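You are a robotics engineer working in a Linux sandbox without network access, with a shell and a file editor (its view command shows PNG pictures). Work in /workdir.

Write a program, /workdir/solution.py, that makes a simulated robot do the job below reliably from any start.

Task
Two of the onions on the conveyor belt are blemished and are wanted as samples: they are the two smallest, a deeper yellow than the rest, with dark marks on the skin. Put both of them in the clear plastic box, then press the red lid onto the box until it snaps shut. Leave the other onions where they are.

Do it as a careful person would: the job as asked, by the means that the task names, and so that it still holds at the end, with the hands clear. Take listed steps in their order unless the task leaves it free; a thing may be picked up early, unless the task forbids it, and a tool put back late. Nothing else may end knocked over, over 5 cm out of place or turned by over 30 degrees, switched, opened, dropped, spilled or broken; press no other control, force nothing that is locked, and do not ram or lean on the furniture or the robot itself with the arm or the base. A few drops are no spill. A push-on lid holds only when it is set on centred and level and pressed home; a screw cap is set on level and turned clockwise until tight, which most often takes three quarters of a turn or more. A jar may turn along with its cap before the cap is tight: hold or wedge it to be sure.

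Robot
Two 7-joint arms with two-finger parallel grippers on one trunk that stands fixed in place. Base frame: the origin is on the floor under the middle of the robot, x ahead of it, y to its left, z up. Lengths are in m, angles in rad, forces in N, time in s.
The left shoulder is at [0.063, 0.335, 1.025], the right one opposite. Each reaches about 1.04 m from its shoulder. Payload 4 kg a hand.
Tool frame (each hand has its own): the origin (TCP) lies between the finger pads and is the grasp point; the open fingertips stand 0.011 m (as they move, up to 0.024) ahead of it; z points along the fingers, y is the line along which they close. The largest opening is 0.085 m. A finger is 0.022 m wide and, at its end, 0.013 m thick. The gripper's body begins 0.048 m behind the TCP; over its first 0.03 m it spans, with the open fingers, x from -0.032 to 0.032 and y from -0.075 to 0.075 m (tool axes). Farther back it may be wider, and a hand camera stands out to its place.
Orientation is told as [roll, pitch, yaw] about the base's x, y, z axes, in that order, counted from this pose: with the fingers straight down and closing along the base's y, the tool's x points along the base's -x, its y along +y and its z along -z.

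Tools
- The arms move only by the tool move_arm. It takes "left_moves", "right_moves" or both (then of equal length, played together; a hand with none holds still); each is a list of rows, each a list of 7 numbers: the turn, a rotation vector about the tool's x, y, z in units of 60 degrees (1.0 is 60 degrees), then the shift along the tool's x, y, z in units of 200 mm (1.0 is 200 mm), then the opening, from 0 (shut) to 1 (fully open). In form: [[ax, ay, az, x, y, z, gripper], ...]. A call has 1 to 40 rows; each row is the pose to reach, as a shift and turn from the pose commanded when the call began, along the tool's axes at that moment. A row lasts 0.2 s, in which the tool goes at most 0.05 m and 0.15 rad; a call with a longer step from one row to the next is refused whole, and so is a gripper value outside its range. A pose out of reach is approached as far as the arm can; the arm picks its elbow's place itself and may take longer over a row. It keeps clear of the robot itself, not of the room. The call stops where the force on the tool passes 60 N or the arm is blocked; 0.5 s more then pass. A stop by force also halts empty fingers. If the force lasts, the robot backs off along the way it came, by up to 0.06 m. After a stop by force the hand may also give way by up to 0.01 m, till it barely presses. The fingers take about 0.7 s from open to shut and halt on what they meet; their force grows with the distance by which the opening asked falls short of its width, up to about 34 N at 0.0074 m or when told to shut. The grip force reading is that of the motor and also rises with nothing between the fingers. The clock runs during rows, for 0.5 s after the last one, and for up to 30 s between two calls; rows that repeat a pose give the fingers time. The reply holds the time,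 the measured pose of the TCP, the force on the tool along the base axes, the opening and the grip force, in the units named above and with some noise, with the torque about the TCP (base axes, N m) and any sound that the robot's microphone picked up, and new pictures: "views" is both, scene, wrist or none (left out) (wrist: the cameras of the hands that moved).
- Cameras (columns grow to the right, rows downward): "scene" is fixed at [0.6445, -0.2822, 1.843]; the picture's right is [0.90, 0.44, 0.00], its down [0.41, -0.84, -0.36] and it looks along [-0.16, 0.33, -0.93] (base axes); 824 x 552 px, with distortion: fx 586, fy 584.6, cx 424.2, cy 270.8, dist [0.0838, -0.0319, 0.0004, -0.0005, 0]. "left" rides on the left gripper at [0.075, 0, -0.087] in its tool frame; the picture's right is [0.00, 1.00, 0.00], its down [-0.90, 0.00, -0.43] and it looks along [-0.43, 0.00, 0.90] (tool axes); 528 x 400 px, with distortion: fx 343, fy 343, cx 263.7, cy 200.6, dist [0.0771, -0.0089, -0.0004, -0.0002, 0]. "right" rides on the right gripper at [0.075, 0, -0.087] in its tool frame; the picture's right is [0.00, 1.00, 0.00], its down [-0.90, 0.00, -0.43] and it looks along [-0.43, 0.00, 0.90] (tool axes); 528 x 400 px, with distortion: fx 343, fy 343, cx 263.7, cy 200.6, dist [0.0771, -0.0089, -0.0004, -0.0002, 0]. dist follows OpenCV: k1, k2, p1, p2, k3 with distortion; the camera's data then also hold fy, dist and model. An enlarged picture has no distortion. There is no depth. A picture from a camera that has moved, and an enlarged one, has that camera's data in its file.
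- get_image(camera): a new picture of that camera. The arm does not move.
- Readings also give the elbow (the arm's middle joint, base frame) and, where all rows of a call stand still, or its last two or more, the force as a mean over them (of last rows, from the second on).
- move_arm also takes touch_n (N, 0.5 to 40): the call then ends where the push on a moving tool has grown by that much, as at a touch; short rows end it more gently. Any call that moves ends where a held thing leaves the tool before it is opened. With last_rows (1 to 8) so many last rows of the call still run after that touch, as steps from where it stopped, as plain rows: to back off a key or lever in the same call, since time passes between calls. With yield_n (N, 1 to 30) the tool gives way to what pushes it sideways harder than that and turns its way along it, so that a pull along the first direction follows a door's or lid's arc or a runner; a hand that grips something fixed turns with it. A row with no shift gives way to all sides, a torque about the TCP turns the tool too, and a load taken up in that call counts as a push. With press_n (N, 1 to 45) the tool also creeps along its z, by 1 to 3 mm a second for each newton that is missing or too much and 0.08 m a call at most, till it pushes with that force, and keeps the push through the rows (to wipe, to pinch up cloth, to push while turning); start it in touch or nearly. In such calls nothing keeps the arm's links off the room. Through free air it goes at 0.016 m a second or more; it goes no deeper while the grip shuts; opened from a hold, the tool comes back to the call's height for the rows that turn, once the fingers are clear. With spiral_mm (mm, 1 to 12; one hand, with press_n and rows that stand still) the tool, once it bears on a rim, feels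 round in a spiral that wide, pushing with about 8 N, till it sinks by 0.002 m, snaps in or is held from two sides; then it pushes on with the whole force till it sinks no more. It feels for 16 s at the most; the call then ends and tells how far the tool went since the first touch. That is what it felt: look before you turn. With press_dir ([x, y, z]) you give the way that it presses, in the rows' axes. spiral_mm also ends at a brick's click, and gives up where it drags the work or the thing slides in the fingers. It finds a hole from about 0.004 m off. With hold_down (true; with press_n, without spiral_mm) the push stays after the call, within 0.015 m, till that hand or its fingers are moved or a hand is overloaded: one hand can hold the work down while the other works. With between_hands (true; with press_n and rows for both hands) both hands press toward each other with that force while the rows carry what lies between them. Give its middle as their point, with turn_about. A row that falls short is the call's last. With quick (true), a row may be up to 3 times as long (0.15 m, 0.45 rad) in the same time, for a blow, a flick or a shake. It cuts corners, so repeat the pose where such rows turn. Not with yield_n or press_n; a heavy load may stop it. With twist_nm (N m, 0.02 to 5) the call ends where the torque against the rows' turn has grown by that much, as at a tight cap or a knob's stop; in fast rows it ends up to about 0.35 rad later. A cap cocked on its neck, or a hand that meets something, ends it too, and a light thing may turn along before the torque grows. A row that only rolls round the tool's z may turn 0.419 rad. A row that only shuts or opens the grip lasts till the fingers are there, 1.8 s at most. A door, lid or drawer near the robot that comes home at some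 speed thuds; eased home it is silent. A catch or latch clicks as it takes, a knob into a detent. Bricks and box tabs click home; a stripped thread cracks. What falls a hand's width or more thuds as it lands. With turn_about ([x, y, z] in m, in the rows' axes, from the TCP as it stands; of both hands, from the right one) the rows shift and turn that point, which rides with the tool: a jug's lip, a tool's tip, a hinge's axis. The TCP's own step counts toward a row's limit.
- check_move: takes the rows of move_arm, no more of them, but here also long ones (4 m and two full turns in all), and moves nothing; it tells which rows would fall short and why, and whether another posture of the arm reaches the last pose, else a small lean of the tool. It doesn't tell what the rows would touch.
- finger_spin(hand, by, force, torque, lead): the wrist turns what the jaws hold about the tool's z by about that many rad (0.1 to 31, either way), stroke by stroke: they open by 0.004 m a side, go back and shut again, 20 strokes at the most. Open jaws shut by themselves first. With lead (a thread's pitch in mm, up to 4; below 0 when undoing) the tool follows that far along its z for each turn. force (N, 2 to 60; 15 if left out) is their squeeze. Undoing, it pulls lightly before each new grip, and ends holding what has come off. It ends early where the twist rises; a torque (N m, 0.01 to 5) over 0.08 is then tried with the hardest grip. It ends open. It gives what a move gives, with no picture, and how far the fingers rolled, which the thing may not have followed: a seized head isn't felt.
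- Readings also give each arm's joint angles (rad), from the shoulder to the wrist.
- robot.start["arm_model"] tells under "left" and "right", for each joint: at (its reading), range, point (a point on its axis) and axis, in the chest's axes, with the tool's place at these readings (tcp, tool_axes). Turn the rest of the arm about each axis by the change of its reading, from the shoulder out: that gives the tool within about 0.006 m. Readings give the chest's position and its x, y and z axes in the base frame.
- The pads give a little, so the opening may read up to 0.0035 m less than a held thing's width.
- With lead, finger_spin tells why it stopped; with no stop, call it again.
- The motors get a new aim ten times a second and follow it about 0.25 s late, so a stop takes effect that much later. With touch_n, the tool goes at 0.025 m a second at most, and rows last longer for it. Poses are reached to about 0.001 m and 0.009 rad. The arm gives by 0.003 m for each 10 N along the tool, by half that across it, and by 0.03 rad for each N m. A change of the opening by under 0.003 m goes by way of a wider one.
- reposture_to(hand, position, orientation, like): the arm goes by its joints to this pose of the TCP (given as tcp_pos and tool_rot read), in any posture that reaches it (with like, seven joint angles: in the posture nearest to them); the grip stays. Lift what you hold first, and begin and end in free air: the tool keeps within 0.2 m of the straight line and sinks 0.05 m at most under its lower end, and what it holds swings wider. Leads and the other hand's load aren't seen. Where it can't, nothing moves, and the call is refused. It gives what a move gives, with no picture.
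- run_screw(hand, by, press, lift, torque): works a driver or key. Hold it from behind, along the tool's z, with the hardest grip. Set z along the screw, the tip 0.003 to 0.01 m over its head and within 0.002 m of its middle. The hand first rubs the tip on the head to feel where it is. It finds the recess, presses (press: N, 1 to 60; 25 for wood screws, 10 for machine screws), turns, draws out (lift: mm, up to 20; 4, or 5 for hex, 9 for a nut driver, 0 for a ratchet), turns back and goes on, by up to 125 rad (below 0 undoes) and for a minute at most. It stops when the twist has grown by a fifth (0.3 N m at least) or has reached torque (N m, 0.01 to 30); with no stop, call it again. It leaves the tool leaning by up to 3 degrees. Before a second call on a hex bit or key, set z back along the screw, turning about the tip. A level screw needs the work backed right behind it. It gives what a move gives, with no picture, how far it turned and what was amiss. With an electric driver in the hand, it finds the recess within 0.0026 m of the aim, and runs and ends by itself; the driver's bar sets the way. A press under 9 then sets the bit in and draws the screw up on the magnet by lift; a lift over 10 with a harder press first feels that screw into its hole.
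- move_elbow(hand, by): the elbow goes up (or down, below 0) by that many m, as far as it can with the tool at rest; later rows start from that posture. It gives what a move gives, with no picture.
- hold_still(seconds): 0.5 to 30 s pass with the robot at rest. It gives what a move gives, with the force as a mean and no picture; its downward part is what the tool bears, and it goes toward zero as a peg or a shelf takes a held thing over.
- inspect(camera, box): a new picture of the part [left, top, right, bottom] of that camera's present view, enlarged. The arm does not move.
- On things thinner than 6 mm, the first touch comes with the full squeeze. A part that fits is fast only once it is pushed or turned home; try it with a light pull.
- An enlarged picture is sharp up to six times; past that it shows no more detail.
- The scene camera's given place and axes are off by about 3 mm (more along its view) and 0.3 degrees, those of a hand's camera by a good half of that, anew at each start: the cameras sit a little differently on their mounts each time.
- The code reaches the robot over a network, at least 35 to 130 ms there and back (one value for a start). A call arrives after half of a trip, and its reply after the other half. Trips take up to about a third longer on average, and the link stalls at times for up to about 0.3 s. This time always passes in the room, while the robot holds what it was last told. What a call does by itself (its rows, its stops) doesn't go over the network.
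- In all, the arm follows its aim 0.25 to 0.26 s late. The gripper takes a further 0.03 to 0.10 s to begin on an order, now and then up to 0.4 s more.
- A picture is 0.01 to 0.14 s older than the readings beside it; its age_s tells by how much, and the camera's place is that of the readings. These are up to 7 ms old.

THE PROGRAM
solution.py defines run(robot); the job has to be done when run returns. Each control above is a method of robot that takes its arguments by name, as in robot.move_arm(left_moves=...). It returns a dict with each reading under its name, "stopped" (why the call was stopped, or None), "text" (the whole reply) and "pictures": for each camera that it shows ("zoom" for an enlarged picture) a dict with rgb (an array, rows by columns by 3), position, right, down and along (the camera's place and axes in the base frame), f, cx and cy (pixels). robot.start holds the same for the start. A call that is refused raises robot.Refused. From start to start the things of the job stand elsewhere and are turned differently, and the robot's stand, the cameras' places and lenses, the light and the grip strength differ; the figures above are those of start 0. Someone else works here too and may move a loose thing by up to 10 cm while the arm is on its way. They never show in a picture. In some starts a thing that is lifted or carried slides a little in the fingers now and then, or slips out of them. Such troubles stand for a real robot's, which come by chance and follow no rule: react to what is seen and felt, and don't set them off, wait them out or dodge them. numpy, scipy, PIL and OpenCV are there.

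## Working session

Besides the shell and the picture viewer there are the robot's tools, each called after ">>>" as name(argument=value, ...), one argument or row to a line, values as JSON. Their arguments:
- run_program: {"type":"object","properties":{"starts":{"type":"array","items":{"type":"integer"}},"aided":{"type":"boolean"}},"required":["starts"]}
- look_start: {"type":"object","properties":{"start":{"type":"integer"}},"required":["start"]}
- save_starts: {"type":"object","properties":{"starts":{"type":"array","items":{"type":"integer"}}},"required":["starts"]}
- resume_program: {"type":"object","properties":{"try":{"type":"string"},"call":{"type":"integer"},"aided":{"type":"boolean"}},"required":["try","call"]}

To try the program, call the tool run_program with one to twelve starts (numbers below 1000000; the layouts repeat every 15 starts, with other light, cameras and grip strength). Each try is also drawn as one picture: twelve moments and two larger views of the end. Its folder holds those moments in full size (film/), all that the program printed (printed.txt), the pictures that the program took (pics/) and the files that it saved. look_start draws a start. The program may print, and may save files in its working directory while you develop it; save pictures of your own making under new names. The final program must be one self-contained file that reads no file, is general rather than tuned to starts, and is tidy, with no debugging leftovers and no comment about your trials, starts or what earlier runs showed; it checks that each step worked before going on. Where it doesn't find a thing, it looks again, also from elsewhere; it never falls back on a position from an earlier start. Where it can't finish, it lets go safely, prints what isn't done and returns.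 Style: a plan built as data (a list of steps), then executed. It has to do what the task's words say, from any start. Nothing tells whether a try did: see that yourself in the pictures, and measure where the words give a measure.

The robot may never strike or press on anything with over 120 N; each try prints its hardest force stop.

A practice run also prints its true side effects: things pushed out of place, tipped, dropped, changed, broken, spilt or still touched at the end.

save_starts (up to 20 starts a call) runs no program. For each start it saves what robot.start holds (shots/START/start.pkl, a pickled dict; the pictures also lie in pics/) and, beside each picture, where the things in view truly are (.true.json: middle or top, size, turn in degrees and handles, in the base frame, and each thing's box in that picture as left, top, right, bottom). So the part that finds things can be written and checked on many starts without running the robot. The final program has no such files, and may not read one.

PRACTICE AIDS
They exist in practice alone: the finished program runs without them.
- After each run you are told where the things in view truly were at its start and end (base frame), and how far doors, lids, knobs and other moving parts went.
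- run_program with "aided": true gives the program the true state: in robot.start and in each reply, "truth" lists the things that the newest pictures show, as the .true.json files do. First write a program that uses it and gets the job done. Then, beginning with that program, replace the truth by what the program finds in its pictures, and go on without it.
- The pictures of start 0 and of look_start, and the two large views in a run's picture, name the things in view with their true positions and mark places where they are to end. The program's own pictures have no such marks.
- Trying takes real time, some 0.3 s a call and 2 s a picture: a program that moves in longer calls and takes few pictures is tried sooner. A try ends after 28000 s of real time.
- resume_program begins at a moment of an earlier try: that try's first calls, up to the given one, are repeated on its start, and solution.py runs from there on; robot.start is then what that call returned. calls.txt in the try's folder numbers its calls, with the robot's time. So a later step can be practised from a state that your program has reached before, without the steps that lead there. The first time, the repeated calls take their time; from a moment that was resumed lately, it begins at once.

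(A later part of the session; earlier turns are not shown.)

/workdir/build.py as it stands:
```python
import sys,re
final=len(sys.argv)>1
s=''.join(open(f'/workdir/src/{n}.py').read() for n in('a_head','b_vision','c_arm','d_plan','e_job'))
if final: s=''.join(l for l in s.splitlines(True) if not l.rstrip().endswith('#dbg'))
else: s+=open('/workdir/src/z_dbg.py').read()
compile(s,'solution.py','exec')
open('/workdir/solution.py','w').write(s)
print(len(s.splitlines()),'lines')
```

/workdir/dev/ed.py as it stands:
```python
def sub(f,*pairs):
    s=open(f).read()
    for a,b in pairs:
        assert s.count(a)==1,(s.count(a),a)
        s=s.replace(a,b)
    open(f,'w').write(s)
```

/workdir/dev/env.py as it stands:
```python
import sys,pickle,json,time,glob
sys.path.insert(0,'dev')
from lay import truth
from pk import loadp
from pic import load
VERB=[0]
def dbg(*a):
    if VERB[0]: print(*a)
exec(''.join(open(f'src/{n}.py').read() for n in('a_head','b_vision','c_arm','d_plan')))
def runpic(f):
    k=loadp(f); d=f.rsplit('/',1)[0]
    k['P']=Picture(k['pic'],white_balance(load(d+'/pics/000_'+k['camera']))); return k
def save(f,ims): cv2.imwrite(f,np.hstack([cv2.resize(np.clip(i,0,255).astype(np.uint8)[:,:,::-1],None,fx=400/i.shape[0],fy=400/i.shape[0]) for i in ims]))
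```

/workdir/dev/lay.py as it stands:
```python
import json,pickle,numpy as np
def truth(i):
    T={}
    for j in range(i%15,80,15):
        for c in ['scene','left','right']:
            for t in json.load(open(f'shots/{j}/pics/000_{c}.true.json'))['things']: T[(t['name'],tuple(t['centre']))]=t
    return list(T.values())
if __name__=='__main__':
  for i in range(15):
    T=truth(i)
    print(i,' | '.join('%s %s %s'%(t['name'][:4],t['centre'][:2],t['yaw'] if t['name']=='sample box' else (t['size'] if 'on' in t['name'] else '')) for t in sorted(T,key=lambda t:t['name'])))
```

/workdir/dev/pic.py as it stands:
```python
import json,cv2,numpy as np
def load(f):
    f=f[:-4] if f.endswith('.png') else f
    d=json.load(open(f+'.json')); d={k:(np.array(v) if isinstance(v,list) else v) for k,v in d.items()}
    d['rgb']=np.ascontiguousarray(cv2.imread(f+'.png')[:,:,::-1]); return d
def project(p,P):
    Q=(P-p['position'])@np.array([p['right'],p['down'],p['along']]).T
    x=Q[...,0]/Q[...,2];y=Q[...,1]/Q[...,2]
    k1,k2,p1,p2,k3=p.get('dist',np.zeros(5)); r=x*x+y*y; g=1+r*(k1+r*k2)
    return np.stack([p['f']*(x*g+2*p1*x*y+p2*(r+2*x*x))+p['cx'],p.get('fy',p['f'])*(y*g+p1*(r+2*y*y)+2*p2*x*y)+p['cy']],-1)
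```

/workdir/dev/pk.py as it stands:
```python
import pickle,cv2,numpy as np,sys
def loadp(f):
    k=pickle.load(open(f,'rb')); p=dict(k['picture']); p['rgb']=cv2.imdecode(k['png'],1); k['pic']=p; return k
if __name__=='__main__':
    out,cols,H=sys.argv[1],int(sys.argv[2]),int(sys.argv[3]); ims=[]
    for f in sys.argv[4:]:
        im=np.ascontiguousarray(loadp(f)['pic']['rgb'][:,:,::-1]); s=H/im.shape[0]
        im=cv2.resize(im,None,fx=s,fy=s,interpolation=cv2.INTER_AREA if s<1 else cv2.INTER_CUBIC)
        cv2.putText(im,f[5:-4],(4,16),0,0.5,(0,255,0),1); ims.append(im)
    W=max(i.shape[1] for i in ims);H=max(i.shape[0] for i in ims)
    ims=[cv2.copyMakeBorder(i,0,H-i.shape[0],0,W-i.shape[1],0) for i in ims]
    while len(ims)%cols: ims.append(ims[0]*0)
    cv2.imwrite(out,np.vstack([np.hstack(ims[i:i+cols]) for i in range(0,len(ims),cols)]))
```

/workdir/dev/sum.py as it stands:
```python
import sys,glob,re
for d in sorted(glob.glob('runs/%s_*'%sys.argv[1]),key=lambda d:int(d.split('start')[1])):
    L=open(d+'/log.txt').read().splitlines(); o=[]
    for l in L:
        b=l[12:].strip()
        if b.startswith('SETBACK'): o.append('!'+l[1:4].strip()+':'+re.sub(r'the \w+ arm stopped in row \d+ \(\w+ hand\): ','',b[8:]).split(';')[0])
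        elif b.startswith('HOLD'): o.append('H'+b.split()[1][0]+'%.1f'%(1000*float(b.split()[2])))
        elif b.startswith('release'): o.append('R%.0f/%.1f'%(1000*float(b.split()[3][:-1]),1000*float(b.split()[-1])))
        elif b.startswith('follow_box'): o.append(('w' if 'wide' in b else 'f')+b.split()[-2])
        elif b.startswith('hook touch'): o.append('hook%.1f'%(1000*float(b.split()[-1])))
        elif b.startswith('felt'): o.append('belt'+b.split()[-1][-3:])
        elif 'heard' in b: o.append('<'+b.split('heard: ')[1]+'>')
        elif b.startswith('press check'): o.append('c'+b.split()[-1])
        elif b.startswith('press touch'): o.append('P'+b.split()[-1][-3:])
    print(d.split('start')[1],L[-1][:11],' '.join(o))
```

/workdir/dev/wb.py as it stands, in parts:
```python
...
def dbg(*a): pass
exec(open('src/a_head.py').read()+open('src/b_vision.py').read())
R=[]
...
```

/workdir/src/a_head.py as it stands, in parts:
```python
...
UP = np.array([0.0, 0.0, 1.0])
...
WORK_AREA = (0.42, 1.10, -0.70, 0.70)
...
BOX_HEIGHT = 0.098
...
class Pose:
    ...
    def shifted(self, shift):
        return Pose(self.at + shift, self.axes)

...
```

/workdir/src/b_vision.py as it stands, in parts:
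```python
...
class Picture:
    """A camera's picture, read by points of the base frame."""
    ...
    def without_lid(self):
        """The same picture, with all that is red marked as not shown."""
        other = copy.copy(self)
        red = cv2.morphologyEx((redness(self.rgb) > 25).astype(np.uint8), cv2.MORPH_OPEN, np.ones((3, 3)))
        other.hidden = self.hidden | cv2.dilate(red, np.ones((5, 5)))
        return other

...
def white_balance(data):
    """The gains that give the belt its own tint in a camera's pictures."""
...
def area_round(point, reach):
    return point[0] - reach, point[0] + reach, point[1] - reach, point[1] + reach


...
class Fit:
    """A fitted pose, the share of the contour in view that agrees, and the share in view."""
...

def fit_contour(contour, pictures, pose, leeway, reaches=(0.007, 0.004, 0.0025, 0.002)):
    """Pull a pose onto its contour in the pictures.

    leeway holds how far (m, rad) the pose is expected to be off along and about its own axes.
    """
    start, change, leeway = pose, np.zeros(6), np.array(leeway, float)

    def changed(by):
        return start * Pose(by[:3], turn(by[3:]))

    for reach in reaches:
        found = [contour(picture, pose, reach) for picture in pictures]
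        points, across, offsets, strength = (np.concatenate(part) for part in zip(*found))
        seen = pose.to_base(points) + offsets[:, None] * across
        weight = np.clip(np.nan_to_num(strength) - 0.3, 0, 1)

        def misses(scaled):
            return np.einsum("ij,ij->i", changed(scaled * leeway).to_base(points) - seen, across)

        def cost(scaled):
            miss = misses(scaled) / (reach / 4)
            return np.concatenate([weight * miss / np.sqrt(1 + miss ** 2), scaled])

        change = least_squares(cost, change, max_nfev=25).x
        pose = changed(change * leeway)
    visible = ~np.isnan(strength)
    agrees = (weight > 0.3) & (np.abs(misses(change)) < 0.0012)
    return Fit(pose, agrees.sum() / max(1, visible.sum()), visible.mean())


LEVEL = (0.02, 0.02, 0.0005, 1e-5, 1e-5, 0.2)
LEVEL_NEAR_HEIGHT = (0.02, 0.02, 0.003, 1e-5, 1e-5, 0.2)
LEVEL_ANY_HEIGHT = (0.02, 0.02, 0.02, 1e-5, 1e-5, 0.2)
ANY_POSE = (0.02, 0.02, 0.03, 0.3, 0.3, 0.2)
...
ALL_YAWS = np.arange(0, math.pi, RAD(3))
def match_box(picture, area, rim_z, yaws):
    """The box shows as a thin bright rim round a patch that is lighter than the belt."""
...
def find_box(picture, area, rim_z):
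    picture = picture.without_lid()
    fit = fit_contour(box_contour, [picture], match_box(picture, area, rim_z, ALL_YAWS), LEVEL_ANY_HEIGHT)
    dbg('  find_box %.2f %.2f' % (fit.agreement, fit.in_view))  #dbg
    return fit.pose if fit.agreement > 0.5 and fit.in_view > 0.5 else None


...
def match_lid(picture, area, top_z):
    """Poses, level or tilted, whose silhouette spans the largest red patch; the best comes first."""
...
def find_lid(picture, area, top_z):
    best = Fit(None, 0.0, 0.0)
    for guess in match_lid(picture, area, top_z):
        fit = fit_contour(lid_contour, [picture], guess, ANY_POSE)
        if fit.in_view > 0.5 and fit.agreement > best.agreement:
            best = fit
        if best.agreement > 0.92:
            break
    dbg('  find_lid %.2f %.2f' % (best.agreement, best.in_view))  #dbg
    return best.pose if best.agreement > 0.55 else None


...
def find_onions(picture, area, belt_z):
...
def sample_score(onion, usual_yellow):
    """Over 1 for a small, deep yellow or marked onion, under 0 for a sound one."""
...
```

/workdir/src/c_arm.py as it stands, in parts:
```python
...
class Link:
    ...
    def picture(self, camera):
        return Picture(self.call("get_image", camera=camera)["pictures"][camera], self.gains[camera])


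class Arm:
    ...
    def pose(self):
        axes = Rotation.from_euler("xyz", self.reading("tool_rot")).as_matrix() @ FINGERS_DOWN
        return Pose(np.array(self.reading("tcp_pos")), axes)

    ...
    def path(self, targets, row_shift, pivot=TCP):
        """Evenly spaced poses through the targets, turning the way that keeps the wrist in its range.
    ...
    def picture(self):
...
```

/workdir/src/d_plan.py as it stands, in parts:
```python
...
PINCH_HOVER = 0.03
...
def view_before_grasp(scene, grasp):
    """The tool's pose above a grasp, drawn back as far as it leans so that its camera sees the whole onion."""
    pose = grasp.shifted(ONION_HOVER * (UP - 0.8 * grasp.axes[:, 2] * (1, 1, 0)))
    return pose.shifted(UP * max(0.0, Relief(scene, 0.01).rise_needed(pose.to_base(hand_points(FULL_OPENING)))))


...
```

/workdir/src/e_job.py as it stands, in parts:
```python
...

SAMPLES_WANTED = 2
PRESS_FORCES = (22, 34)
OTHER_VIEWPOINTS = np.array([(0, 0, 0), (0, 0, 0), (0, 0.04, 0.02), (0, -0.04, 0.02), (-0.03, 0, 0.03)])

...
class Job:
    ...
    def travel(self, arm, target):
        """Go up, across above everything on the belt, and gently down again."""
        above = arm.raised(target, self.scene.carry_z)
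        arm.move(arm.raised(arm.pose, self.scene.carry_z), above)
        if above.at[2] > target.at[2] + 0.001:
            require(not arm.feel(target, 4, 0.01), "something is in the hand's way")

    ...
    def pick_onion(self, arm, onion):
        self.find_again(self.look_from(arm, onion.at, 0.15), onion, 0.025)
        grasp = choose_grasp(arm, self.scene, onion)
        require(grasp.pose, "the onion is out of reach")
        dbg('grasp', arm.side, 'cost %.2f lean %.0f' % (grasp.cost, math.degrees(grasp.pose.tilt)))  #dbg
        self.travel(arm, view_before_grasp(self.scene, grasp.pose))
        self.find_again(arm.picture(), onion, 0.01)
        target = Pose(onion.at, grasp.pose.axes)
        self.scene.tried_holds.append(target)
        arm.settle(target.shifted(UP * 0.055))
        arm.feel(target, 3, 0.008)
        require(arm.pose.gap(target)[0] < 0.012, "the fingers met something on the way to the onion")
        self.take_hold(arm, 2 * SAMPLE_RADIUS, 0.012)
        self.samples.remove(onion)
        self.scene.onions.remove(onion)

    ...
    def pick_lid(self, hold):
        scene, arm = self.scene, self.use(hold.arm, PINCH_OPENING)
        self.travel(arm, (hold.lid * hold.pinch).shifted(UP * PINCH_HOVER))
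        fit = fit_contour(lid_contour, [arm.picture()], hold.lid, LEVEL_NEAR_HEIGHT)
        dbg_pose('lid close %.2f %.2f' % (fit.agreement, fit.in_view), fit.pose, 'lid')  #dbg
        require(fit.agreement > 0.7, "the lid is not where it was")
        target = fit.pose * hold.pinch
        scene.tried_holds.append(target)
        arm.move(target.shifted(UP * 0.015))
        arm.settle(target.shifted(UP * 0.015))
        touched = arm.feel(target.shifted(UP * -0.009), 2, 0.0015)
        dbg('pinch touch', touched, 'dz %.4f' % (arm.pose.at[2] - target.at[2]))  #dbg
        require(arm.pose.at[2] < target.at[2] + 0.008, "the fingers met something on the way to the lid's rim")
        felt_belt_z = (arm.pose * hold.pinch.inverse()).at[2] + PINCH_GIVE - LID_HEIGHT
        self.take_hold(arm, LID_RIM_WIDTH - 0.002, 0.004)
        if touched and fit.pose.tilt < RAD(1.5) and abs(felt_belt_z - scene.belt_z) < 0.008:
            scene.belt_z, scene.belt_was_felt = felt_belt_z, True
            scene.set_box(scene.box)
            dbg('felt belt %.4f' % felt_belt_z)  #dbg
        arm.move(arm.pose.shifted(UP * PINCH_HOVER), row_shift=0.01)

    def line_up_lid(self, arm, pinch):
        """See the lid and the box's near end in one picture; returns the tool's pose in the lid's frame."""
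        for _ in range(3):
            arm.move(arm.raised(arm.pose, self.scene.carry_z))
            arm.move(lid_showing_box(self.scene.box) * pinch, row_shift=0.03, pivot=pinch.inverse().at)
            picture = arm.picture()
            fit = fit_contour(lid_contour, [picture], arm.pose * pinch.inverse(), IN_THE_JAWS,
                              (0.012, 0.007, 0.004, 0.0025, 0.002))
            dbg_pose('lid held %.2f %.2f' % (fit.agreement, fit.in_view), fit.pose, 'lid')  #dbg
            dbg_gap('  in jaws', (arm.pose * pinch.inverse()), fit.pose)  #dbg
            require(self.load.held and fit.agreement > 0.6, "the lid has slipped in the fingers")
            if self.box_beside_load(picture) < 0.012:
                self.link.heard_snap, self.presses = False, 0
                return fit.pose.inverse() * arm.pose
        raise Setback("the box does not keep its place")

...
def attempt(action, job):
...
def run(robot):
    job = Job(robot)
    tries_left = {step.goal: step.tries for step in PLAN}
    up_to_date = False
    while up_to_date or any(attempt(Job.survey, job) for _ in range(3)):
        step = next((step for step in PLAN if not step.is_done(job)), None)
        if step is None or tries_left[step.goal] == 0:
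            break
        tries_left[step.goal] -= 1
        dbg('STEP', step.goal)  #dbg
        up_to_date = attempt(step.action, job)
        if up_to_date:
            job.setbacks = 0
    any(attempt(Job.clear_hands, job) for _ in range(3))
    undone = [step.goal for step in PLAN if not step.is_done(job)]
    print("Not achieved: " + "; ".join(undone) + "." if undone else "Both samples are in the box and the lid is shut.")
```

>>> run_program(
  starts=[81,87,88,89,90,91,92,93,94,95,96,97],
)

```text
start 81: the program ran to its end; ended at 186 s after 76 calls; force stops 0; side effects: none; picture: runs/036_start81/film.png
truly, at the start (base frame, m): blemished onion middle [0.606, 0.127, 0.882], turned 89.0 degrees; sample box middle [0.596, -0.096, 0.899], turned 166.0 degrees; blemished onion middle [0.776, -0.33, 0.882], turned -28.0 degrees; onion middle [0.728, 0.072, 0.885], turned 0.0 degrees; lid middle [0.59, -0.279, 0.868], turned 0.0 degrees
truly, at the end (base frame, m): blemished onion middle [0.556, -0.086, 0.885], turned 152.0 degrees; sample box middle [0.601, -0.096, 0.899], turned 166.0 degrees
Both samples are in the box and the lid is shut.

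start 87: the program ran to its end; ended at 194 s after 75 calls; force stops 0; side effects: none; picture: runs/036_start87/film.png
truly, at the start (base frame, m): blemished onion middle [0.848, 0.28, 0.882], turned 66.0 degrees; sample box middle [0.54, 0.038, 0.899], turned 77.0 degrees; blemished onion middle [0.755, -0.13, 0.882], turned 162.0 degrees; lid middle [0.59, -0.199, 0.868], turned 0.0 degrees; onion middle [0.674, -0.359, 0.883], turned 0.0 degrees
truly, at the end (base frame, m): sample box middle [0.54, 0.038, 0.899], turned 77.0 degrees
Both samples are in the box and the lid is shut.

start 88: the program ran to its end; ended at 185 s after 76 calls; force stops 0; side effects: none; picture: runs/036_start88/film.png
truly, at the start (base frame, m): blemished onion middle [0.811, 0.122, 0.882], turned 88.0 degrees; sample box middle [0.618, 0.381, 0.899], turned 94.0 degrees; blemished onion middle [0.889, -0.053, 0.882], turned 76.0 degrees; lid middle [0.64, 0.005, 0.868], turned 0.0 degrees; onion middle [0.724, -0.156, 0.883], turned 0.0 degrees; onion middle [0.778, 0.355, 0.885], turned 0.0 degrees; onion middle [0.866, -0.169, 0.886], turned 0.0 degrees
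truly, at the end (base frame, m): sample box middle [0.618, 0.383, 0.899], turned 94.0 degrees; lid middle [0.618, 0.383, 0.948], turned 94.0 degrees
Both samples are in the box and the lid is shut.

start 89: the program ran to its end; ended at 194 s after 79 calls; force stops 0; side effects: none; picture: runs/036_start89/film.png
truly, at the start (base frame, m): blemished onion middle [0.796, 0.399, 0.882], turned 62.0 degrees; sample box middle [0.576, 0.206, 0.899], turned 101.0 degrees; blemished onion middle [0.924, -0.074, 0.882], turned 97.0 degrees; lid middle [0.64, -0.049, 0.868], turned 0.0 degrees
truly, at the end (base frame, m): sample box middle [0.576, 0.209, 0.899], turned 101.0 degrees
Both samples are in the box and the lid is shut.

start 90: the program ran to its end; ended at 204 s after 77 calls; force stops 0; side effects: none; picture: runs/036_start90/film.png
truly, at the start (base frame, m): blemished onion middle [0.728, 0.219, 0.882], turned 29.0 degrees; sample box middle [0.547, 0.072, 0.899], turned -144.0 degrees; blemished onion middle [0.757, -0.181, 0.882], turned -65.0 degrees; lid middle [0.59, -0.228, 0.868], turned 0.0 degrees; onion middle [0.728, 0.123, 0.885], turned 0.0 degrees
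truly, at the end (base frame, m): 
Both samples are in the box and the lid is shut.

start 91: the program ran to its end; ended at 202 s after 76 calls; force stops 0; side effects: none; picture: runs/036_start91/film.png
truly, at the start (base frame, m): blemished onion middle [0.778, 0.262, 0.882], turned 86.0 degrees; sample box middle [0.61, 0.39, 0.899], turned -162.0 degrees; blemished onion middle [0.9, 0.072, 0.882], turned 100.0 degrees; lid middle [0.64, 0.015, 0.868], turned 0.0 degrees; onion middle [0.724, -0.145, 0.883], turned 0.0 degrees; onion middle [0.778, 0.365, 0.885], turned 0.0 degrees
truly, at the end (base frame, m): sample box middle [0.612, 0.391, 0.899], turned -161.0 degrees; lid middle [0.612, 0.391, 0.946], turned 19.0 degrees
Both samples are in the box and the lid is shut.

start 92: the program ran to its end; ended at 180 s after 75 calls; force stops 0; side effects: none; picture: runs/036_start92/film.png
truly, at the start (base frame, m): blemished onion middle [0.77, 0.13, 0.882], turned -67.0 degrees; sample box middle [0.622, 0.308, 0.899], turned -68.0 degrees; blemished onion middle [0.878, -0.027, 0.882], turned 46.0 degrees; lid middle [0.64, -0.038, 0.868], turned 0.0 degrees
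truly, at the end (base frame, m): sample box middle [0.622, 0.309, 0.899], turned -68.0 degrees
Both samples are in the box and the lid is shut.

start 93: the program ran to its end; ended at 195 s after 78 calls; force stops 0; side effects: none; picture: runs/036_start93/film.png
truly, at the start (base frame, m): blemished onion middle [0.879, -0.028, 0.882], turned -75.0 degrees; sample box middle [0.6, 0.09, 0.899], turned 143.0 degrees; blemished onion middle [0.917, -0.137, 0.882], turned 98.0 degrees; lid middle [0.64, -0.114, 0.868], turned 0.0 degrees
truly, at the end (base frame, m): 
Both samples are in the box and the lid is shut.

start 94: the program ran to its end; ended at 200 s after 75 calls; force stops 0; side effects: none; picture: runs/036_start94/film.png
truly, at the start (base frame, m): blemished onion middle [0.78, 0.367, 0.882], turned -95.0 degrees; sample box middle [0.689, 0.029, 0.899], turned -172.0 degrees; blemished onion middle [0.818, -0.212, 0.882], turned -153.0 degrees; lid middle [0.64, -0.169, 0.868], turned 0.0 degrees; onion middle [0.724, -0.329, 0.883], turned 0.0 degrees
truly, at the end (base frame, m): 
Both samples are in the box and the lid is shut.

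start 95: the program ran to its end; ended at 55 s after 15 calls; force stops 0; side effects: none; picture: runs/036_start95/film.png
truly, at the start (base frame, m): blemished onion middle [0.862, 0.292, 0.882], turned -77.0 degrees; sample box middle [0.615, 0.128, 0.899], turned 92.0 degrees; blemished onion middle [0.887, -0.142, 0.882], turned 163.0 degrees; lid middle [0.64, -0.221, 0.868], turned 0.0 degrees
truly, at the end (base frame, m): blemished onion middle [0.862, 0.292, 0.882], turned -77.0 degrees; sample box middle [0.615, 0.128, 0.899], turned 92.0 degrees; blemished onion middle [0.887, -0.142, 0.882], turned 163.0 degrees
Setback: the box is not where it was.
Setback: the box is not where it was.
Setback: the box is not where it was.
Not achieved: the first blemished onion is in the box; the second blemished onion is in the box; the lid lies centred and level on the box; the lid has snapped shut.

start 96: the program ran to its end; ended at 179 s after 75 calls; force stops 0; side effects: none; picture: runs/036_start96/film.png
truly, at the start (base frame, m): blemished onion middle [0.606, 0.127, 0.882], turned 89.0 degrees; sample box middle [0.596, -0.096, 0.899], turned 166.0 degrees; blemished onion middle [0.776, -0.33, 0.882], turned -28.0 degrees; lid middle [0.59, -0.279, 0.868], turned 0.0 degrees
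truly, at the end (base frame, m): 
Both samples are in the box and the lid is shut.

start 97: the program ran to its end; ended at 193 s after 79 calls; force stops 0; side effects: none; picture: runs/036_start97/film.png
truly, at the start (base frame, m): blemished onion middle [0.681, 0.31, 0.882], turned 138.0 degrees; sample box middle [0.549, 0.131, 0.899], turned -117.0 degrees; blemished onion middle [0.817, -0.041, 0.882], turned -168.0 degrees; lid middle [0.59, -0.138, 0.868], turned 0.0 degrees
truly, at the end (base frame, m): sample box middle [0.55, 0.132, 0.899], turned -117.0 degrees
Both samples are in the box and the lid is shut.
```

```bash
cd /workdir; python3 dev/sum.py 036 | cut -c1-150; grep -v joints runs/036_start95/log.txt | cut -c1-150; python3 dev/pk.py /tmp/a.png 2 500 $(ls runs/036_start95/*.pkl | head -2) $(ls runs/036_start95/*.pkl | tail -2)
```

```text
81 [ 76 186.4] Hr65.8 f0.97 R3/64.8 Hr62.4 f0.86 w0.86 R0/62.2 Hr11.8 belt491 f1.00 hook-0.5 c1.00 <snap> P759
87 [ 75 194.1] Hr67.1 f0.96 R2/67.1 Hl63.8 f0.93 R0/63.8 Hr11.9 belt501 f0.68 w0.68 hook2.2 c1.00 P761 <snap>
88 [ 76 184.6] Hl66.4 f0.93 R5/65.7 Hl64.1 f0.86 w0.86 R1/64.1 Hl11.9 belt498 f1.00 hook2.9 c1.00 <snap> P760
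89 [ 79 193.7] Hr66.4 f0.98 R1/66.4 Hl63.1 f0.98 R1/63.1 Hl11.8 belt500 f0.91 hook1.9 c1.00 <snap> P760
90 [ 77 204.2] Hr66.8 f0.85 w0.85 R4/66.8 Hl64.8 f0.94 R2/64.8 Hr12.0 belt499 f0.91 hook-1.9 c1.00 P761 <snap>
91 [ 76 201.6] Hl68.2 f0.97 R5/68.2 Hl65.2 f0.95 R2/64.8 Hl11.9 belt493 f0.91 hook-0.8 c1.00 P759 <snap>
92 [ 75 179.8] Hl65.4 f0.98 R3/65.4 Hl65.2 f0.95 R1/65.2 Hl11.9 belt498 f1.00 hook-1.9 <snap> c1.00 P762
93 [ 78 195.1] Hr64.7 f0.94 R2/64.7 Hr64.5 f0.95 R2/64.5 Hl12.1 belt502 f0.97 hook-2.7 <snap> c1.00 P760
94 [ 75 199.5] Hr64.7 f0.85 w0.85 R1/64.7 Hl64.5 f1.00 R0/64.5 Hr11.9 belt504 f1.00 hook-2.7 c1.00 P773 <snap>
95 [ 15  55.4] !6:the box is not where it was !10:the box is not where it was !14:the box is not where it was
96 [ 75 179.3] Hr66.2 f0.91 R3/66.2 Hr63.0 f0.84 w0.84 R2/63.0 Hr12.0 belt497 f1.00 hook2.1 c1.00 P760 <snap>
97 [ 79 193.4] Hr67.7 f0.96 R2/67.7 Hl62.6 f0.88 w0.88 R2/62.6 Hl12.1 belt497 f0.88 w0.88 hook-1.3 c1.00 P760 <snap>
[  3   9.3]   find_lid 1.00 1.00
[  3   9.3]   find_box 0.97 1.00
[  3   9.3] ranked 4.5(0.88,-0.15) 4.6(0.86,0.29) of 8
[  6  22.7]   find_box 0.50 0.93
[  6  22.7] SETBACK the box is not where it was
[  8  28.0]   find_lid 1.00 1.00
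[  8  28.0]   find_box 0.97 1.00
[  8  28.0] ranked 4.6(0.88,-0.15) 4.6(0.86,0.29) of 8
[ 10  37.0]   find_box 0.46 1.00
[ 10  37.0] SETBACK the box is not where it was
[ 12  42.2]   find_lid 1.00 1.00
[ 12  42.2]   find_box 0.98 1.00
[ 12  42.2] ranked 4.5(0.88,-0.15) 4.6(0.86,0.29) of 8
[ 14  50.4]   find_box 0.51 1.00
[ 14  50.4] SETBACK the box is not where it was
```

View /tmp/a.png

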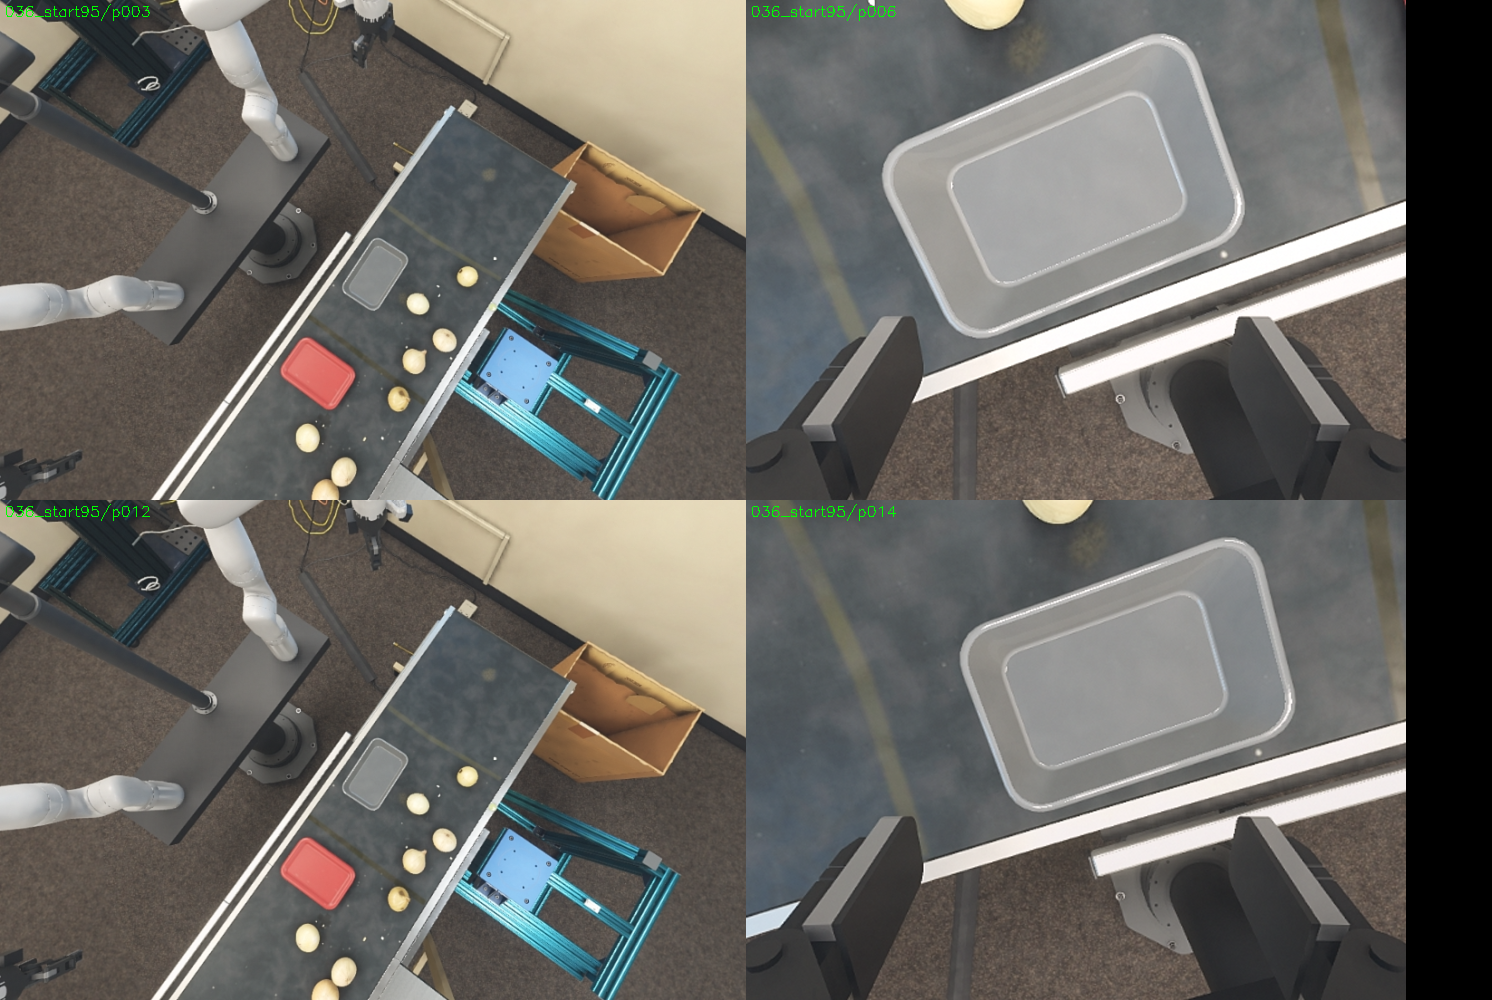

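```bash
cd /workdir; cat > dev/t95.py <<'E'
exec(open('dev/env.py').read()); VERB[0]=1
P=runpic('runs/036_start95/p003.pkl')['P']; b=find_box(P,WORK_AREA,0.948); print(b.at,np.degrees(b.yaw))
for n in (6,10,14):
    P=runpic(f'runs/036_start95/p{n:03d}.pkl')['P']
    for z in (b.at[2],0.935,0.942,0.948,0.955,0.962):
        m=match_box(P.without_lid(),area_round(b.at,0.25),z,ALL_YAWS); f=fit_contour(box_contour,[P.without_lid()],m,LEVEL_ANY_HEIGHT)
        print(n,round(z,3),np.round(m.at,3),round(np.degrees(m.yaw)),np.round(f.pose.at,3),round(f.agreement,2))
VERB[0]=0
Z=[]
for i in range(120):
    p=load(f'shots/{i}/pics/000_scene'); P=Picture(p,white_balance(p)); b=find_box(P,WORK_AREA,0.948)
    if b: Z.append((round(b.at[2]-0.948,3),i))
print(len(Z),sorted(Z)[:8],sorted(Z)[-8:],np.std([z for z,_ in Z]))
E
python3 dev/t95.py
```

```text
  find_box 0.97 1.00
[0.60793455 0.12657025 0.93400229] 91.63174821806614
6 0.934 [0.584 0.167 0.934] 3 [0.586 0.169 0.931] 0.47
6 0.935 [0.584 0.165 0.935] 3 [0.586 0.169 0.931] 0.46
6 0.942 [0.618 0.127 0.942] 93 [0.617 0.127 0.951] 1.0
6 0.948 [0.618 0.127 0.948] 93 [0.617 0.127 0.951] 1.0
6 0.955 [0.618 0.127 0.955] 90 [0.617 0.127 0.951] 1.0
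6 0.962 [0.62  0.133 0.962] 90 [0.617 0.127 0.951] 1.0
10 0.934 [0.584 0.167 0.934] 3 [0.586 0.169 0.931] 0.46
10 0.935 [0.584 0.165 0.935] 3 [0.586 0.169 0.931] 0.47
10 0.942 [0.618 0.127 0.942] 93 [0.617 0.127 0.951] 1.0
10 0.948 [0.618 0.127 0.948] 93 [0.617 0.127 0.951] 1.0
10 0.955 [0.618 0.127 0.955] 90 [0.617 0.127 0.951] 1.0
10 0.962 [0.62  0.133 0.962] 90 [0.617 0.127 0.951] 1.0
14 0.934 [0.584 0.163 0.934] 3 [0.585 0.165 0.932] 0.48
14 0.935 [0.584 0.163 0.935] 3 [0.585 0.165 0.931] 0.49
14 0.942 [0.618 0.127 0.942] 93 [0.617 0.127 0.951] 1.0
14 0.948 [0.618 0.127 0.948] 93 [0.617 0.127 0.951] 1.0
14 0.955 [0.618 0.127 0.955] 90 [0.617 0.127 0.951] 1.0
14 0.962 [0.618 0.133 0.962] 90 [0.617 0.127 0.951] 1.0
120 [(np.float64(-0.014), 95), (np.float64(-0.01), 22), (np.float64(-0.007), 97), (np.float64(-0.006), 82), (np.float64(-0.006), 99), (np.float64(-0.005), 35), (np.float64(-0.004), 64), (np.float64(-0.004), 87)] [(np.float64(0.007), 76), (np.float64(0.007), 77), (np.float64(0.007), 113), (np.float64(0.01), 33), (np.float64(0.01), 85), (np.float64(0.011), 111), (np.float64(0.012), 3), (np.float64(0.014), 44)] 0.0040283371259118815
```

```bash
cd /workdir; python3 - <<'E'
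import sys; sys.path.insert(0,'dev')
from ed import sub
sub('src/b_vision.py',('''    picture = picture.without_lid()
    fit = fit_contour(box_contour, [picture], match_box(picture, area, rim_z, ALL_YAWS), LEVEL_ANY_HEIGHT)
    dbg('  find_box %.2f %.2f' % (fit.agreement, fit.in_view))  #dbg
    return fit.pose if fit.agreement > 0.5 and fit.in_view > 0.5 else None
''','''    picture = picture.without_lid()
    guesses = (match_box(picture, area, rim_z + rise, ALL_YAWS) for rise in (0, 0.014, -0.014))
    return best_whole_fit(box_contour, picture, guesses, LEVEL_ANY_HEIGHT)
'''),('''    best = Fit(None, 0.0, 0.0)
    for guess in match_lid(picture, area, top_z):
        fit = fit_contour(lid_contour, [picture], guess, ANY_POSE)
        if fit.in_view > 0.5 and fit.agreement > best.agreement:
            best = fit
        if best.agreement > 0.92:
            break
    dbg('  find_lid %.2f %.2f' % (best.agreement, best.in_view))  #dbg
    return best.pose if best.agreement > 0.55 else None
''','''    return best_whole_fit(lid_contour, picture, match_lid(picture, area, top_z), ANY_POSE)
'''),('''LEVEL = (0.02''','''def best_whole_fit(contour, picture, guesses, leeway):
    """The pose of a thing that is mostly in view, from the first guess that fits well or else the best one."""
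    best = Fit(None, 0.0, 0.0)
    for guess in guesses:
        fit = fit_contour(contour, picture, guess, leeway)
        if fit.in_view > 0.5 and fit.agreement > best.agreement:
            best = fit
        if best.agreement > 0.9:
            break
    dbg('  find_%s %.2f %.2f' % (contour.__name__[:3], best.agreement, best.in_view))  #dbg
    return best.pose if best.agreement > 0.58 else None


LEVEL = (0.02'''),
('def fit_contour(contour, pictures, pose','def fit_contour(contour, picture, pose'),('its contour in the pictures.','its contour in a picture.'),
('''        found = [contour(picture, pose, reach) for picture in pictures]
        points, across, offsets, strength = (np.concatenate(part) for part in zip(*found))
''','''        points, across, offsets, strength = contour(picture, pose, reach)
'''))
for f in('src/b_vision.py','src/e_job.py'):
    s=open(f).read().replace('contour, [picture],','contour, picture,').replace('contour, [arm.picture()],','contour, arm.picture(),'); open(f,'w').write(s)
sub('src/e_job.py',('any(attempt(Job.survey, job) for _ in range(3))','any(attempt(Job.survey, job) for _ in range(SURVEY_TRIES))'),
('SAMPLES_WANTED = 2\n','SAMPLES_WANTED = 2\nSURVEY_TRIES = 6\n'))
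E
grep -n "fit_contour" src/*.py | cut -c1-150
for k in box lid; do cat runs/0{26,27,28,30,33,36}*/log.txt | grep -o "find_$k [0-9.]*" | sort | uniq -c | head -14 | tr '\n' ';' | tr -s ' '; echo; done
cat > dev/tb2.py <<'E'
exec(open('dev/env.py').read())
import re
from multiprocessing import Pool
def one(a):
    d,n,v=a
    P=runpic(f'{d}/p{n:03d}.pkl')['P']; out=[]
    for dz in(-0.016,0.016):
        b=find_box(P,area_round(v,0.25),0.948+dz)
        if not b or np.linalg.norm(b.at-v)>0.005: out.append((d,n,dz,b and np.round(b.at-v,3)))
    return out
A=[]
for d in glob.glob('runs/026_*')+glob.glob('runs/033_*')+glob.glob('runs/036_*'):
    for m in re.finditer(r'\[ *(\d+) +[\d.]+\] box at \[ *([-\d.]+) +([-\d.]+) +([-\d.]+) *\]',open(d+'/log.txt').read()):
        A.append((d,int(m.group(1)),np.array([float(x) for x in m.groups()[1:]])))
cv2.setNumThreads(1)
with Pool(4) as p: R=sum(p.map(one,A),[])
print(len(A),R)
E
nproc; timeout 560 python3 dev/tb2.py
```

```text
src/b_vision.py:172:def fit_contour(contour, picture, pose, leeway, reaches=(0.007, 0.004, 0.0025, 0.002)):
src/b_vision.py:205:        fit = fit_contour(contour, picture, guess, leeway)
src/b_vision.py:244:    fit = fit_contour(box_contour, picture, known, leeway)
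src/b_vision.py:248:        fit = max(fit, fit_contour(box_contour, picture, guess, leeway), key=lambda option: option.agreement)
src/e_job.py:270:        fit = fit_contour(lid_contour, arm.picture(), hold.lid, LEVEL_NEAR_HEIGHT)
src/e_job.py:294:            fit = fit_contour(lid_contour, picture, arm.pose * pinch.inverse(), IN_THE_JAWS,
src/e_job.py:332:        fit = fit_contour(lid_contour, arm.picture(), lid, LEVEL_NEAR_HEIGHT)
 1 find_box 0.46; 1 find_box 0.50; 1 find_box 0.51; 1 find_box 0.76; 5 find_box 0.79; 7 find_box 0.83; 3 find_box 0.84; 2 find_box 0.85; 7 find_box 0.86; 11 find_box 0.88; 8 find_box 0.89; 21 find_box 0.90; 24 find_box 0.91; 11 find_box 0.92;
 1 find_lid 0.87; 2 find_lid 0.88; 5 find_lid 0.89; 1 find_lid 0.91; 1 find_lid 0.92; 2 find_lid 0.93; 5 find_lid 0.94; 2 find_lid 0.95; 7 find_lid 0.96; 5 find_lid 0.97; 2 find_lid 0.98; 15 find_lid 0.99; 440 find_lid 1.00;
2
122 []
```

```bash
cd /workdir; python3 - <<'E'
import sys; sys.path.insert(0,'dev')
from ed import sub
sub('src/e_job.py',('''        self.travel(arm, view_before_grasp(self.scene, grasp.pose))
''','''        self.scene.tried_holds.append(grasp.pose)
        self.travel(arm, view_before_grasp(self.scene, grasp.pose))
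'''),('''        self.scene.tried_holds.append(target)
''',''),
('''        self.travel(arm, (hold.lid * hold.pinch).shifted(UP * PINCH_HOVER))
''','''        scene.tried_holds.append(hold.lid * hold.pinch)
        self.travel(arm, (hold.lid * hold.pinch).shifted(UP * PINCH_HOVER))
'''),('''        scene.tried_holds.append(target)
''',''))
E
python3 build.py
cat > dev/ts.py <<'E'
exec(open('dev/env.py').read())
from multiprocessing import Pool
def one(i):
    p=load(f'shots/{i}/pics/000_scene'); P=Picture(p,white_balance(p))
    V=json.load(open(f'shots/{i}/pics/000_scene.true.json'))['things']; T=truth(i)
    b=find_box(P,WORK_AREA,0.948); l=find_lid(P,WORK_AREA,0.877); msg=[]
    for n,q in(('sample box',b),('lid',l)):
        t=[t for t in T if t['name']==n][0]
        e=q and np.linalg.norm((q.at-t['centre'])[:2])
        if not q or e>0.015: msg.append(f'{n} {e} vis={any(v["name"]==n for v in V)}')
    z=b.at[2]-BOX_HEIGHT if b else 0.85
    O=find_onions(P,WORK_AREA,z); u=np.median([o.yellow for o in O]); S=[t['centre'] for t in T if 'blem' in t['name']]
    good=[sample_score(o,u) for o in O if min(np.linalg.norm((o.at-s)[:2]) for s in S)<0.03]
    bad=[sample_score(o,u) for o in O if min(np.linalg.norm((o.at-s)[:2]) for s in S)>=0.03]
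    if len(good)<2 or min(good)<2 or max(bad)>-0.5: msg.append(f'{np.round(good,1)} {max(bad):.1f} vis={sum("blem" in v["name"] for v in V)}')
    return i,msg
cv2.setNumThreads(1)
with Pool(2) as p:
    for i,m in p.map(one,range(int(sys.argv[1]),int(sys.argv[2]))):
        if m: print(i,m)
E
timeout 570 python3 dev/ts.py 0 120
```

```text
1400 lines
45 ['lid 0.016284149464618064 vis=True']
```

>>> run_program(
  starts=[95,98,99,100,101,102,103,104,105,106,107,108],
)

```text
start 95: the program ran to its end; ended at 186 s after 75 calls; force stops 0; side effects: none; picture: runs/037_start95/film.png
truly, at the start (base frame, m): blemished onion middle [0.862, 0.292, 0.882], turned -77.0 degrees; sample box middle [0.615, 0.128, 0.899], turned 92.0 degrees; blemished onion middle [0.887, -0.142, 0.882], turned 163.0 degrees; lid middle [0.64, -0.221, 0.868], turned 0.0 degrees
truly, at the end (base frame, m): 
Both samples are in the box and the lid is shut.

start 98: the program ran to its end; ended at 203 s after 79 calls; force stops 0; side effects: none; picture: runs/037_start98/film.png
truly, at the start (base frame, m): blemished onion middle [0.8, 0.225, 0.882], turned 32.0 degrees; sample box middle [0.598, 0.063, 0.899], turned 95.0 degrees; blemished onion middle [0.858, -0.277, 0.882], turned -180.0 degrees
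truly, at the end (base frame, m): 
Both samples are in the box and the lid is shut.

start 99: the program ran to its end; ended at 197 s after 78 calls; force stops 0; side effects: none; picture: runs/037_start99/film.png
truly, at the start (base frame, m): blemished onion middle [0.928, 0.24, 0.882], turned 56.0 degrees; sample box middle [0.574, 0.209, 0.899], turned -84.0 degrees; blemished onion middle [0.818, -0.204, 0.882], turned -7.0 degrees; lid middle [0.64, -0.171, 0.868], turned 0.0 degrees
truly, at the end (base frame, m): sample box middle [0.574, 0.21, 0.899], turned -85.0 degrees
Both samples are in the box and the lid is shut.

start 100: the program ran to its end; ended at 178 s after 75 calls; force stops 0; side effects: none; picture: runs/037_start100/film.png
truly, at the start (base frame, m): blemished onion middle [0.876, 0.399, 0.882], turned 92.0 degrees; sample box middle [0.594, 0.264, 0.899], turned 127.0 degrees; blemished onion middle [0.808, 0.065, 0.882], turned 32.0 degrees; lid middle [0.64, 0.013, 0.868], turned 0.0 degrees; onion middle [0.724, -0.147, 0.883], turned 0.0 degrees
truly, at the end (base frame, m): sample box middle [0.595, 0.263, 0.899], turned 127.0 degrees
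Both samples are in the box and the lid is shut.

start 101: the program ran to its end; ended at 188 s after 76 calls; force stops 0; side effects: none; picture: runs/037_start101/film.png
truly, at the start (base frame, m): blemished onion middle [0.823, 0.168, 0.882], turned -88.0 degrees; sample box middle [0.658, 0.283, 0.899], turned 68.0 degrees; blemished onion middle [0.948, 0.019, 0.882], turned 155.0 degrees; lid middle [0.69, -0.063, 0.868], turned 0.0 degrees
truly, at the end (base frame, m): 
Both samples are in the box and the lid is shut.

start 102: the program ran to its end; ended at 203 s after 78 calls; force stops 0; side effects: none; picture: runs/037_start102/film.png
truly, at the start (base frame, m): blemished onion middle [0.848, 0.28, 0.882], turned 66.0 degrees; sample box middle [0.54, 0.038, 0.899], turned 77.0 degrees; blemished onion middle [0.755, -0.13, 0.882], turned 162.0 degrees; lid middle [0.59, -0.199, 0.868], turned 0.0 degrees; onion middle [0.674, -0.359, 0.883], turned 0.0 degrees
truly, at the end (base frame, m): sample box middle [0.54, 0.041, 0.899], turned 77.0 degrees
Both samples are in the box and the lid is shut.

start 103: the program ran to its end; ended at 179 s after 72 calls; force stops 0; side effects: none; picture: runs/037_start103/film.png
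truly, at the start (base frame, m): blemished onion middle [0.811, 0.122, 0.882], turned 88.0 degrees; sample box middle [0.618, 0.381, 0.899], turned 94.0 degrees; blemished onion middle [0.889, -0.053, 0.882], turned 76.0 degrees
truly, at the end (base frame, m): sample box middle [0.617, 0.385, 0.899], turned 94.0 degrees; lid middle [0.617, 0.385, 0.946], turned 94.0 degrees
Both samples are in the box and the lid is shut.

start 104: the program ran to its end; ended at 194 s after 79 calls; force stops 0; side effects: none; picture: runs/037_start104/film.png
truly, at the start (base frame, m): blemished onion middle [0.796, 0.399, 0.882], turned 62.0 degrees; sample box middle [0.576, 0.206, 0.899], turned 101.0 degrees; blemished onion middle [0.924, -0.074, 0.882], turned 97.0 degrees; lid middle [0.64, -0.049, 0.868], turned 0.0 degrees; onion middle [0.724, -0.21, 0.883], turned 0.0 degrees
truly, at the end (base frame, m): sample box middle [0.576, 0.207, 0.899], turned 101.0 degrees
Both samples are in the box and the lid is shut.

start 105: the program ran to its end; ended at 216 s after 80 calls; force stops 0; side effects: none; picture: runs/037_start105/film.png
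truly, at the start (base frame, m): blemished onion middle [0.728, 0.219, 0.882], turned 29.0 degrees; sample box middle [0.547, 0.072, 0.899], turned -144.0 degrees; blemished onion middle [0.757, -0.181, 0.882], turned -65.0 degrees; lid middle [0.59, -0.228, 0.868], turned 0.0 degrees; onion middle [0.728, 0.123, 0.885], turned 0.0 degrees
truly, at the end (base frame, m): sample box middle [0.548, 0.074, 0.899], turned -144.0 degrees
Both samples are in the box and the lid is shut.

start 106: the program ran to its end; ended at 190 s after 76 calls; force stops 0; side effects: none; picture: runs/037_start106/film.png
truly, at the start (base frame, m): blemished onion middle [0.778, 0.262, 0.882], turned 86.0 degrees; sample box middle [0.61, 0.39, 0.899], turned -162.0 degrees; blemished onion middle [0.9, 0.072, 0.882], turned 100.0 degrees; lid middle [0.64, 0.015, 0.868], turned 0.0 degrees; onion middle [0.724, -0.145, 0.883], turned 0.0 degrees; onion middle [0.778, 0.365, 0.885], turned 0.0 degrees
truly, at the end (base frame, m): lid middle [0.611, 0.39, 0.946], turned 19.0 degrees
Both samples are in the box and the lid is shut.

start 107: the program ran to its end; ended at 209 s after 92 calls; force stops 0; side effects: none; picture: runs/037_start107/film.png
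truly, at the start (base frame, m): blemished onion middle [0.77, 0.13, 0.882], turned -67.0 degrees; sample box middle [0.622, 0.308, 0.899], turned -68.0 degrees; blemished onion middle [0.878, -0.027, 0.882], turned 46.0 degrees; lid middle [0.64, -0.038, 0.868], turned 0.0 degrees
truly, at the end (base frame, m): 
Setback: the left arm stopped in row 5 (left hand): the held thing left the tool; the commanded pose is now the measured one.
Both samples are in the box and the lid is shut.

start 108: the program ran to its end; ended at 205 s after 75 calls; force stops 0; side effects: none; picture: runs/037_start108/film.png
truly, at the start (base frame, m): blemished onion middle [0.879, -0.028, 0.882], turned -75.0 degrees; sample box middle [0.6, 0.09, 0.899], turned 143.0 degrees; blemished onion middle [0.917, -0.137, 0.882], turned 98.0 degrees; lid middle [0.64, -0.114, 0.868], turned 0.0 degrees; onion middle [0.724, -0.274, 0.883], turned 0.0 degrees
truly, at the end (base frame, m): 
Both samples are in the box and the lid is shut.
```

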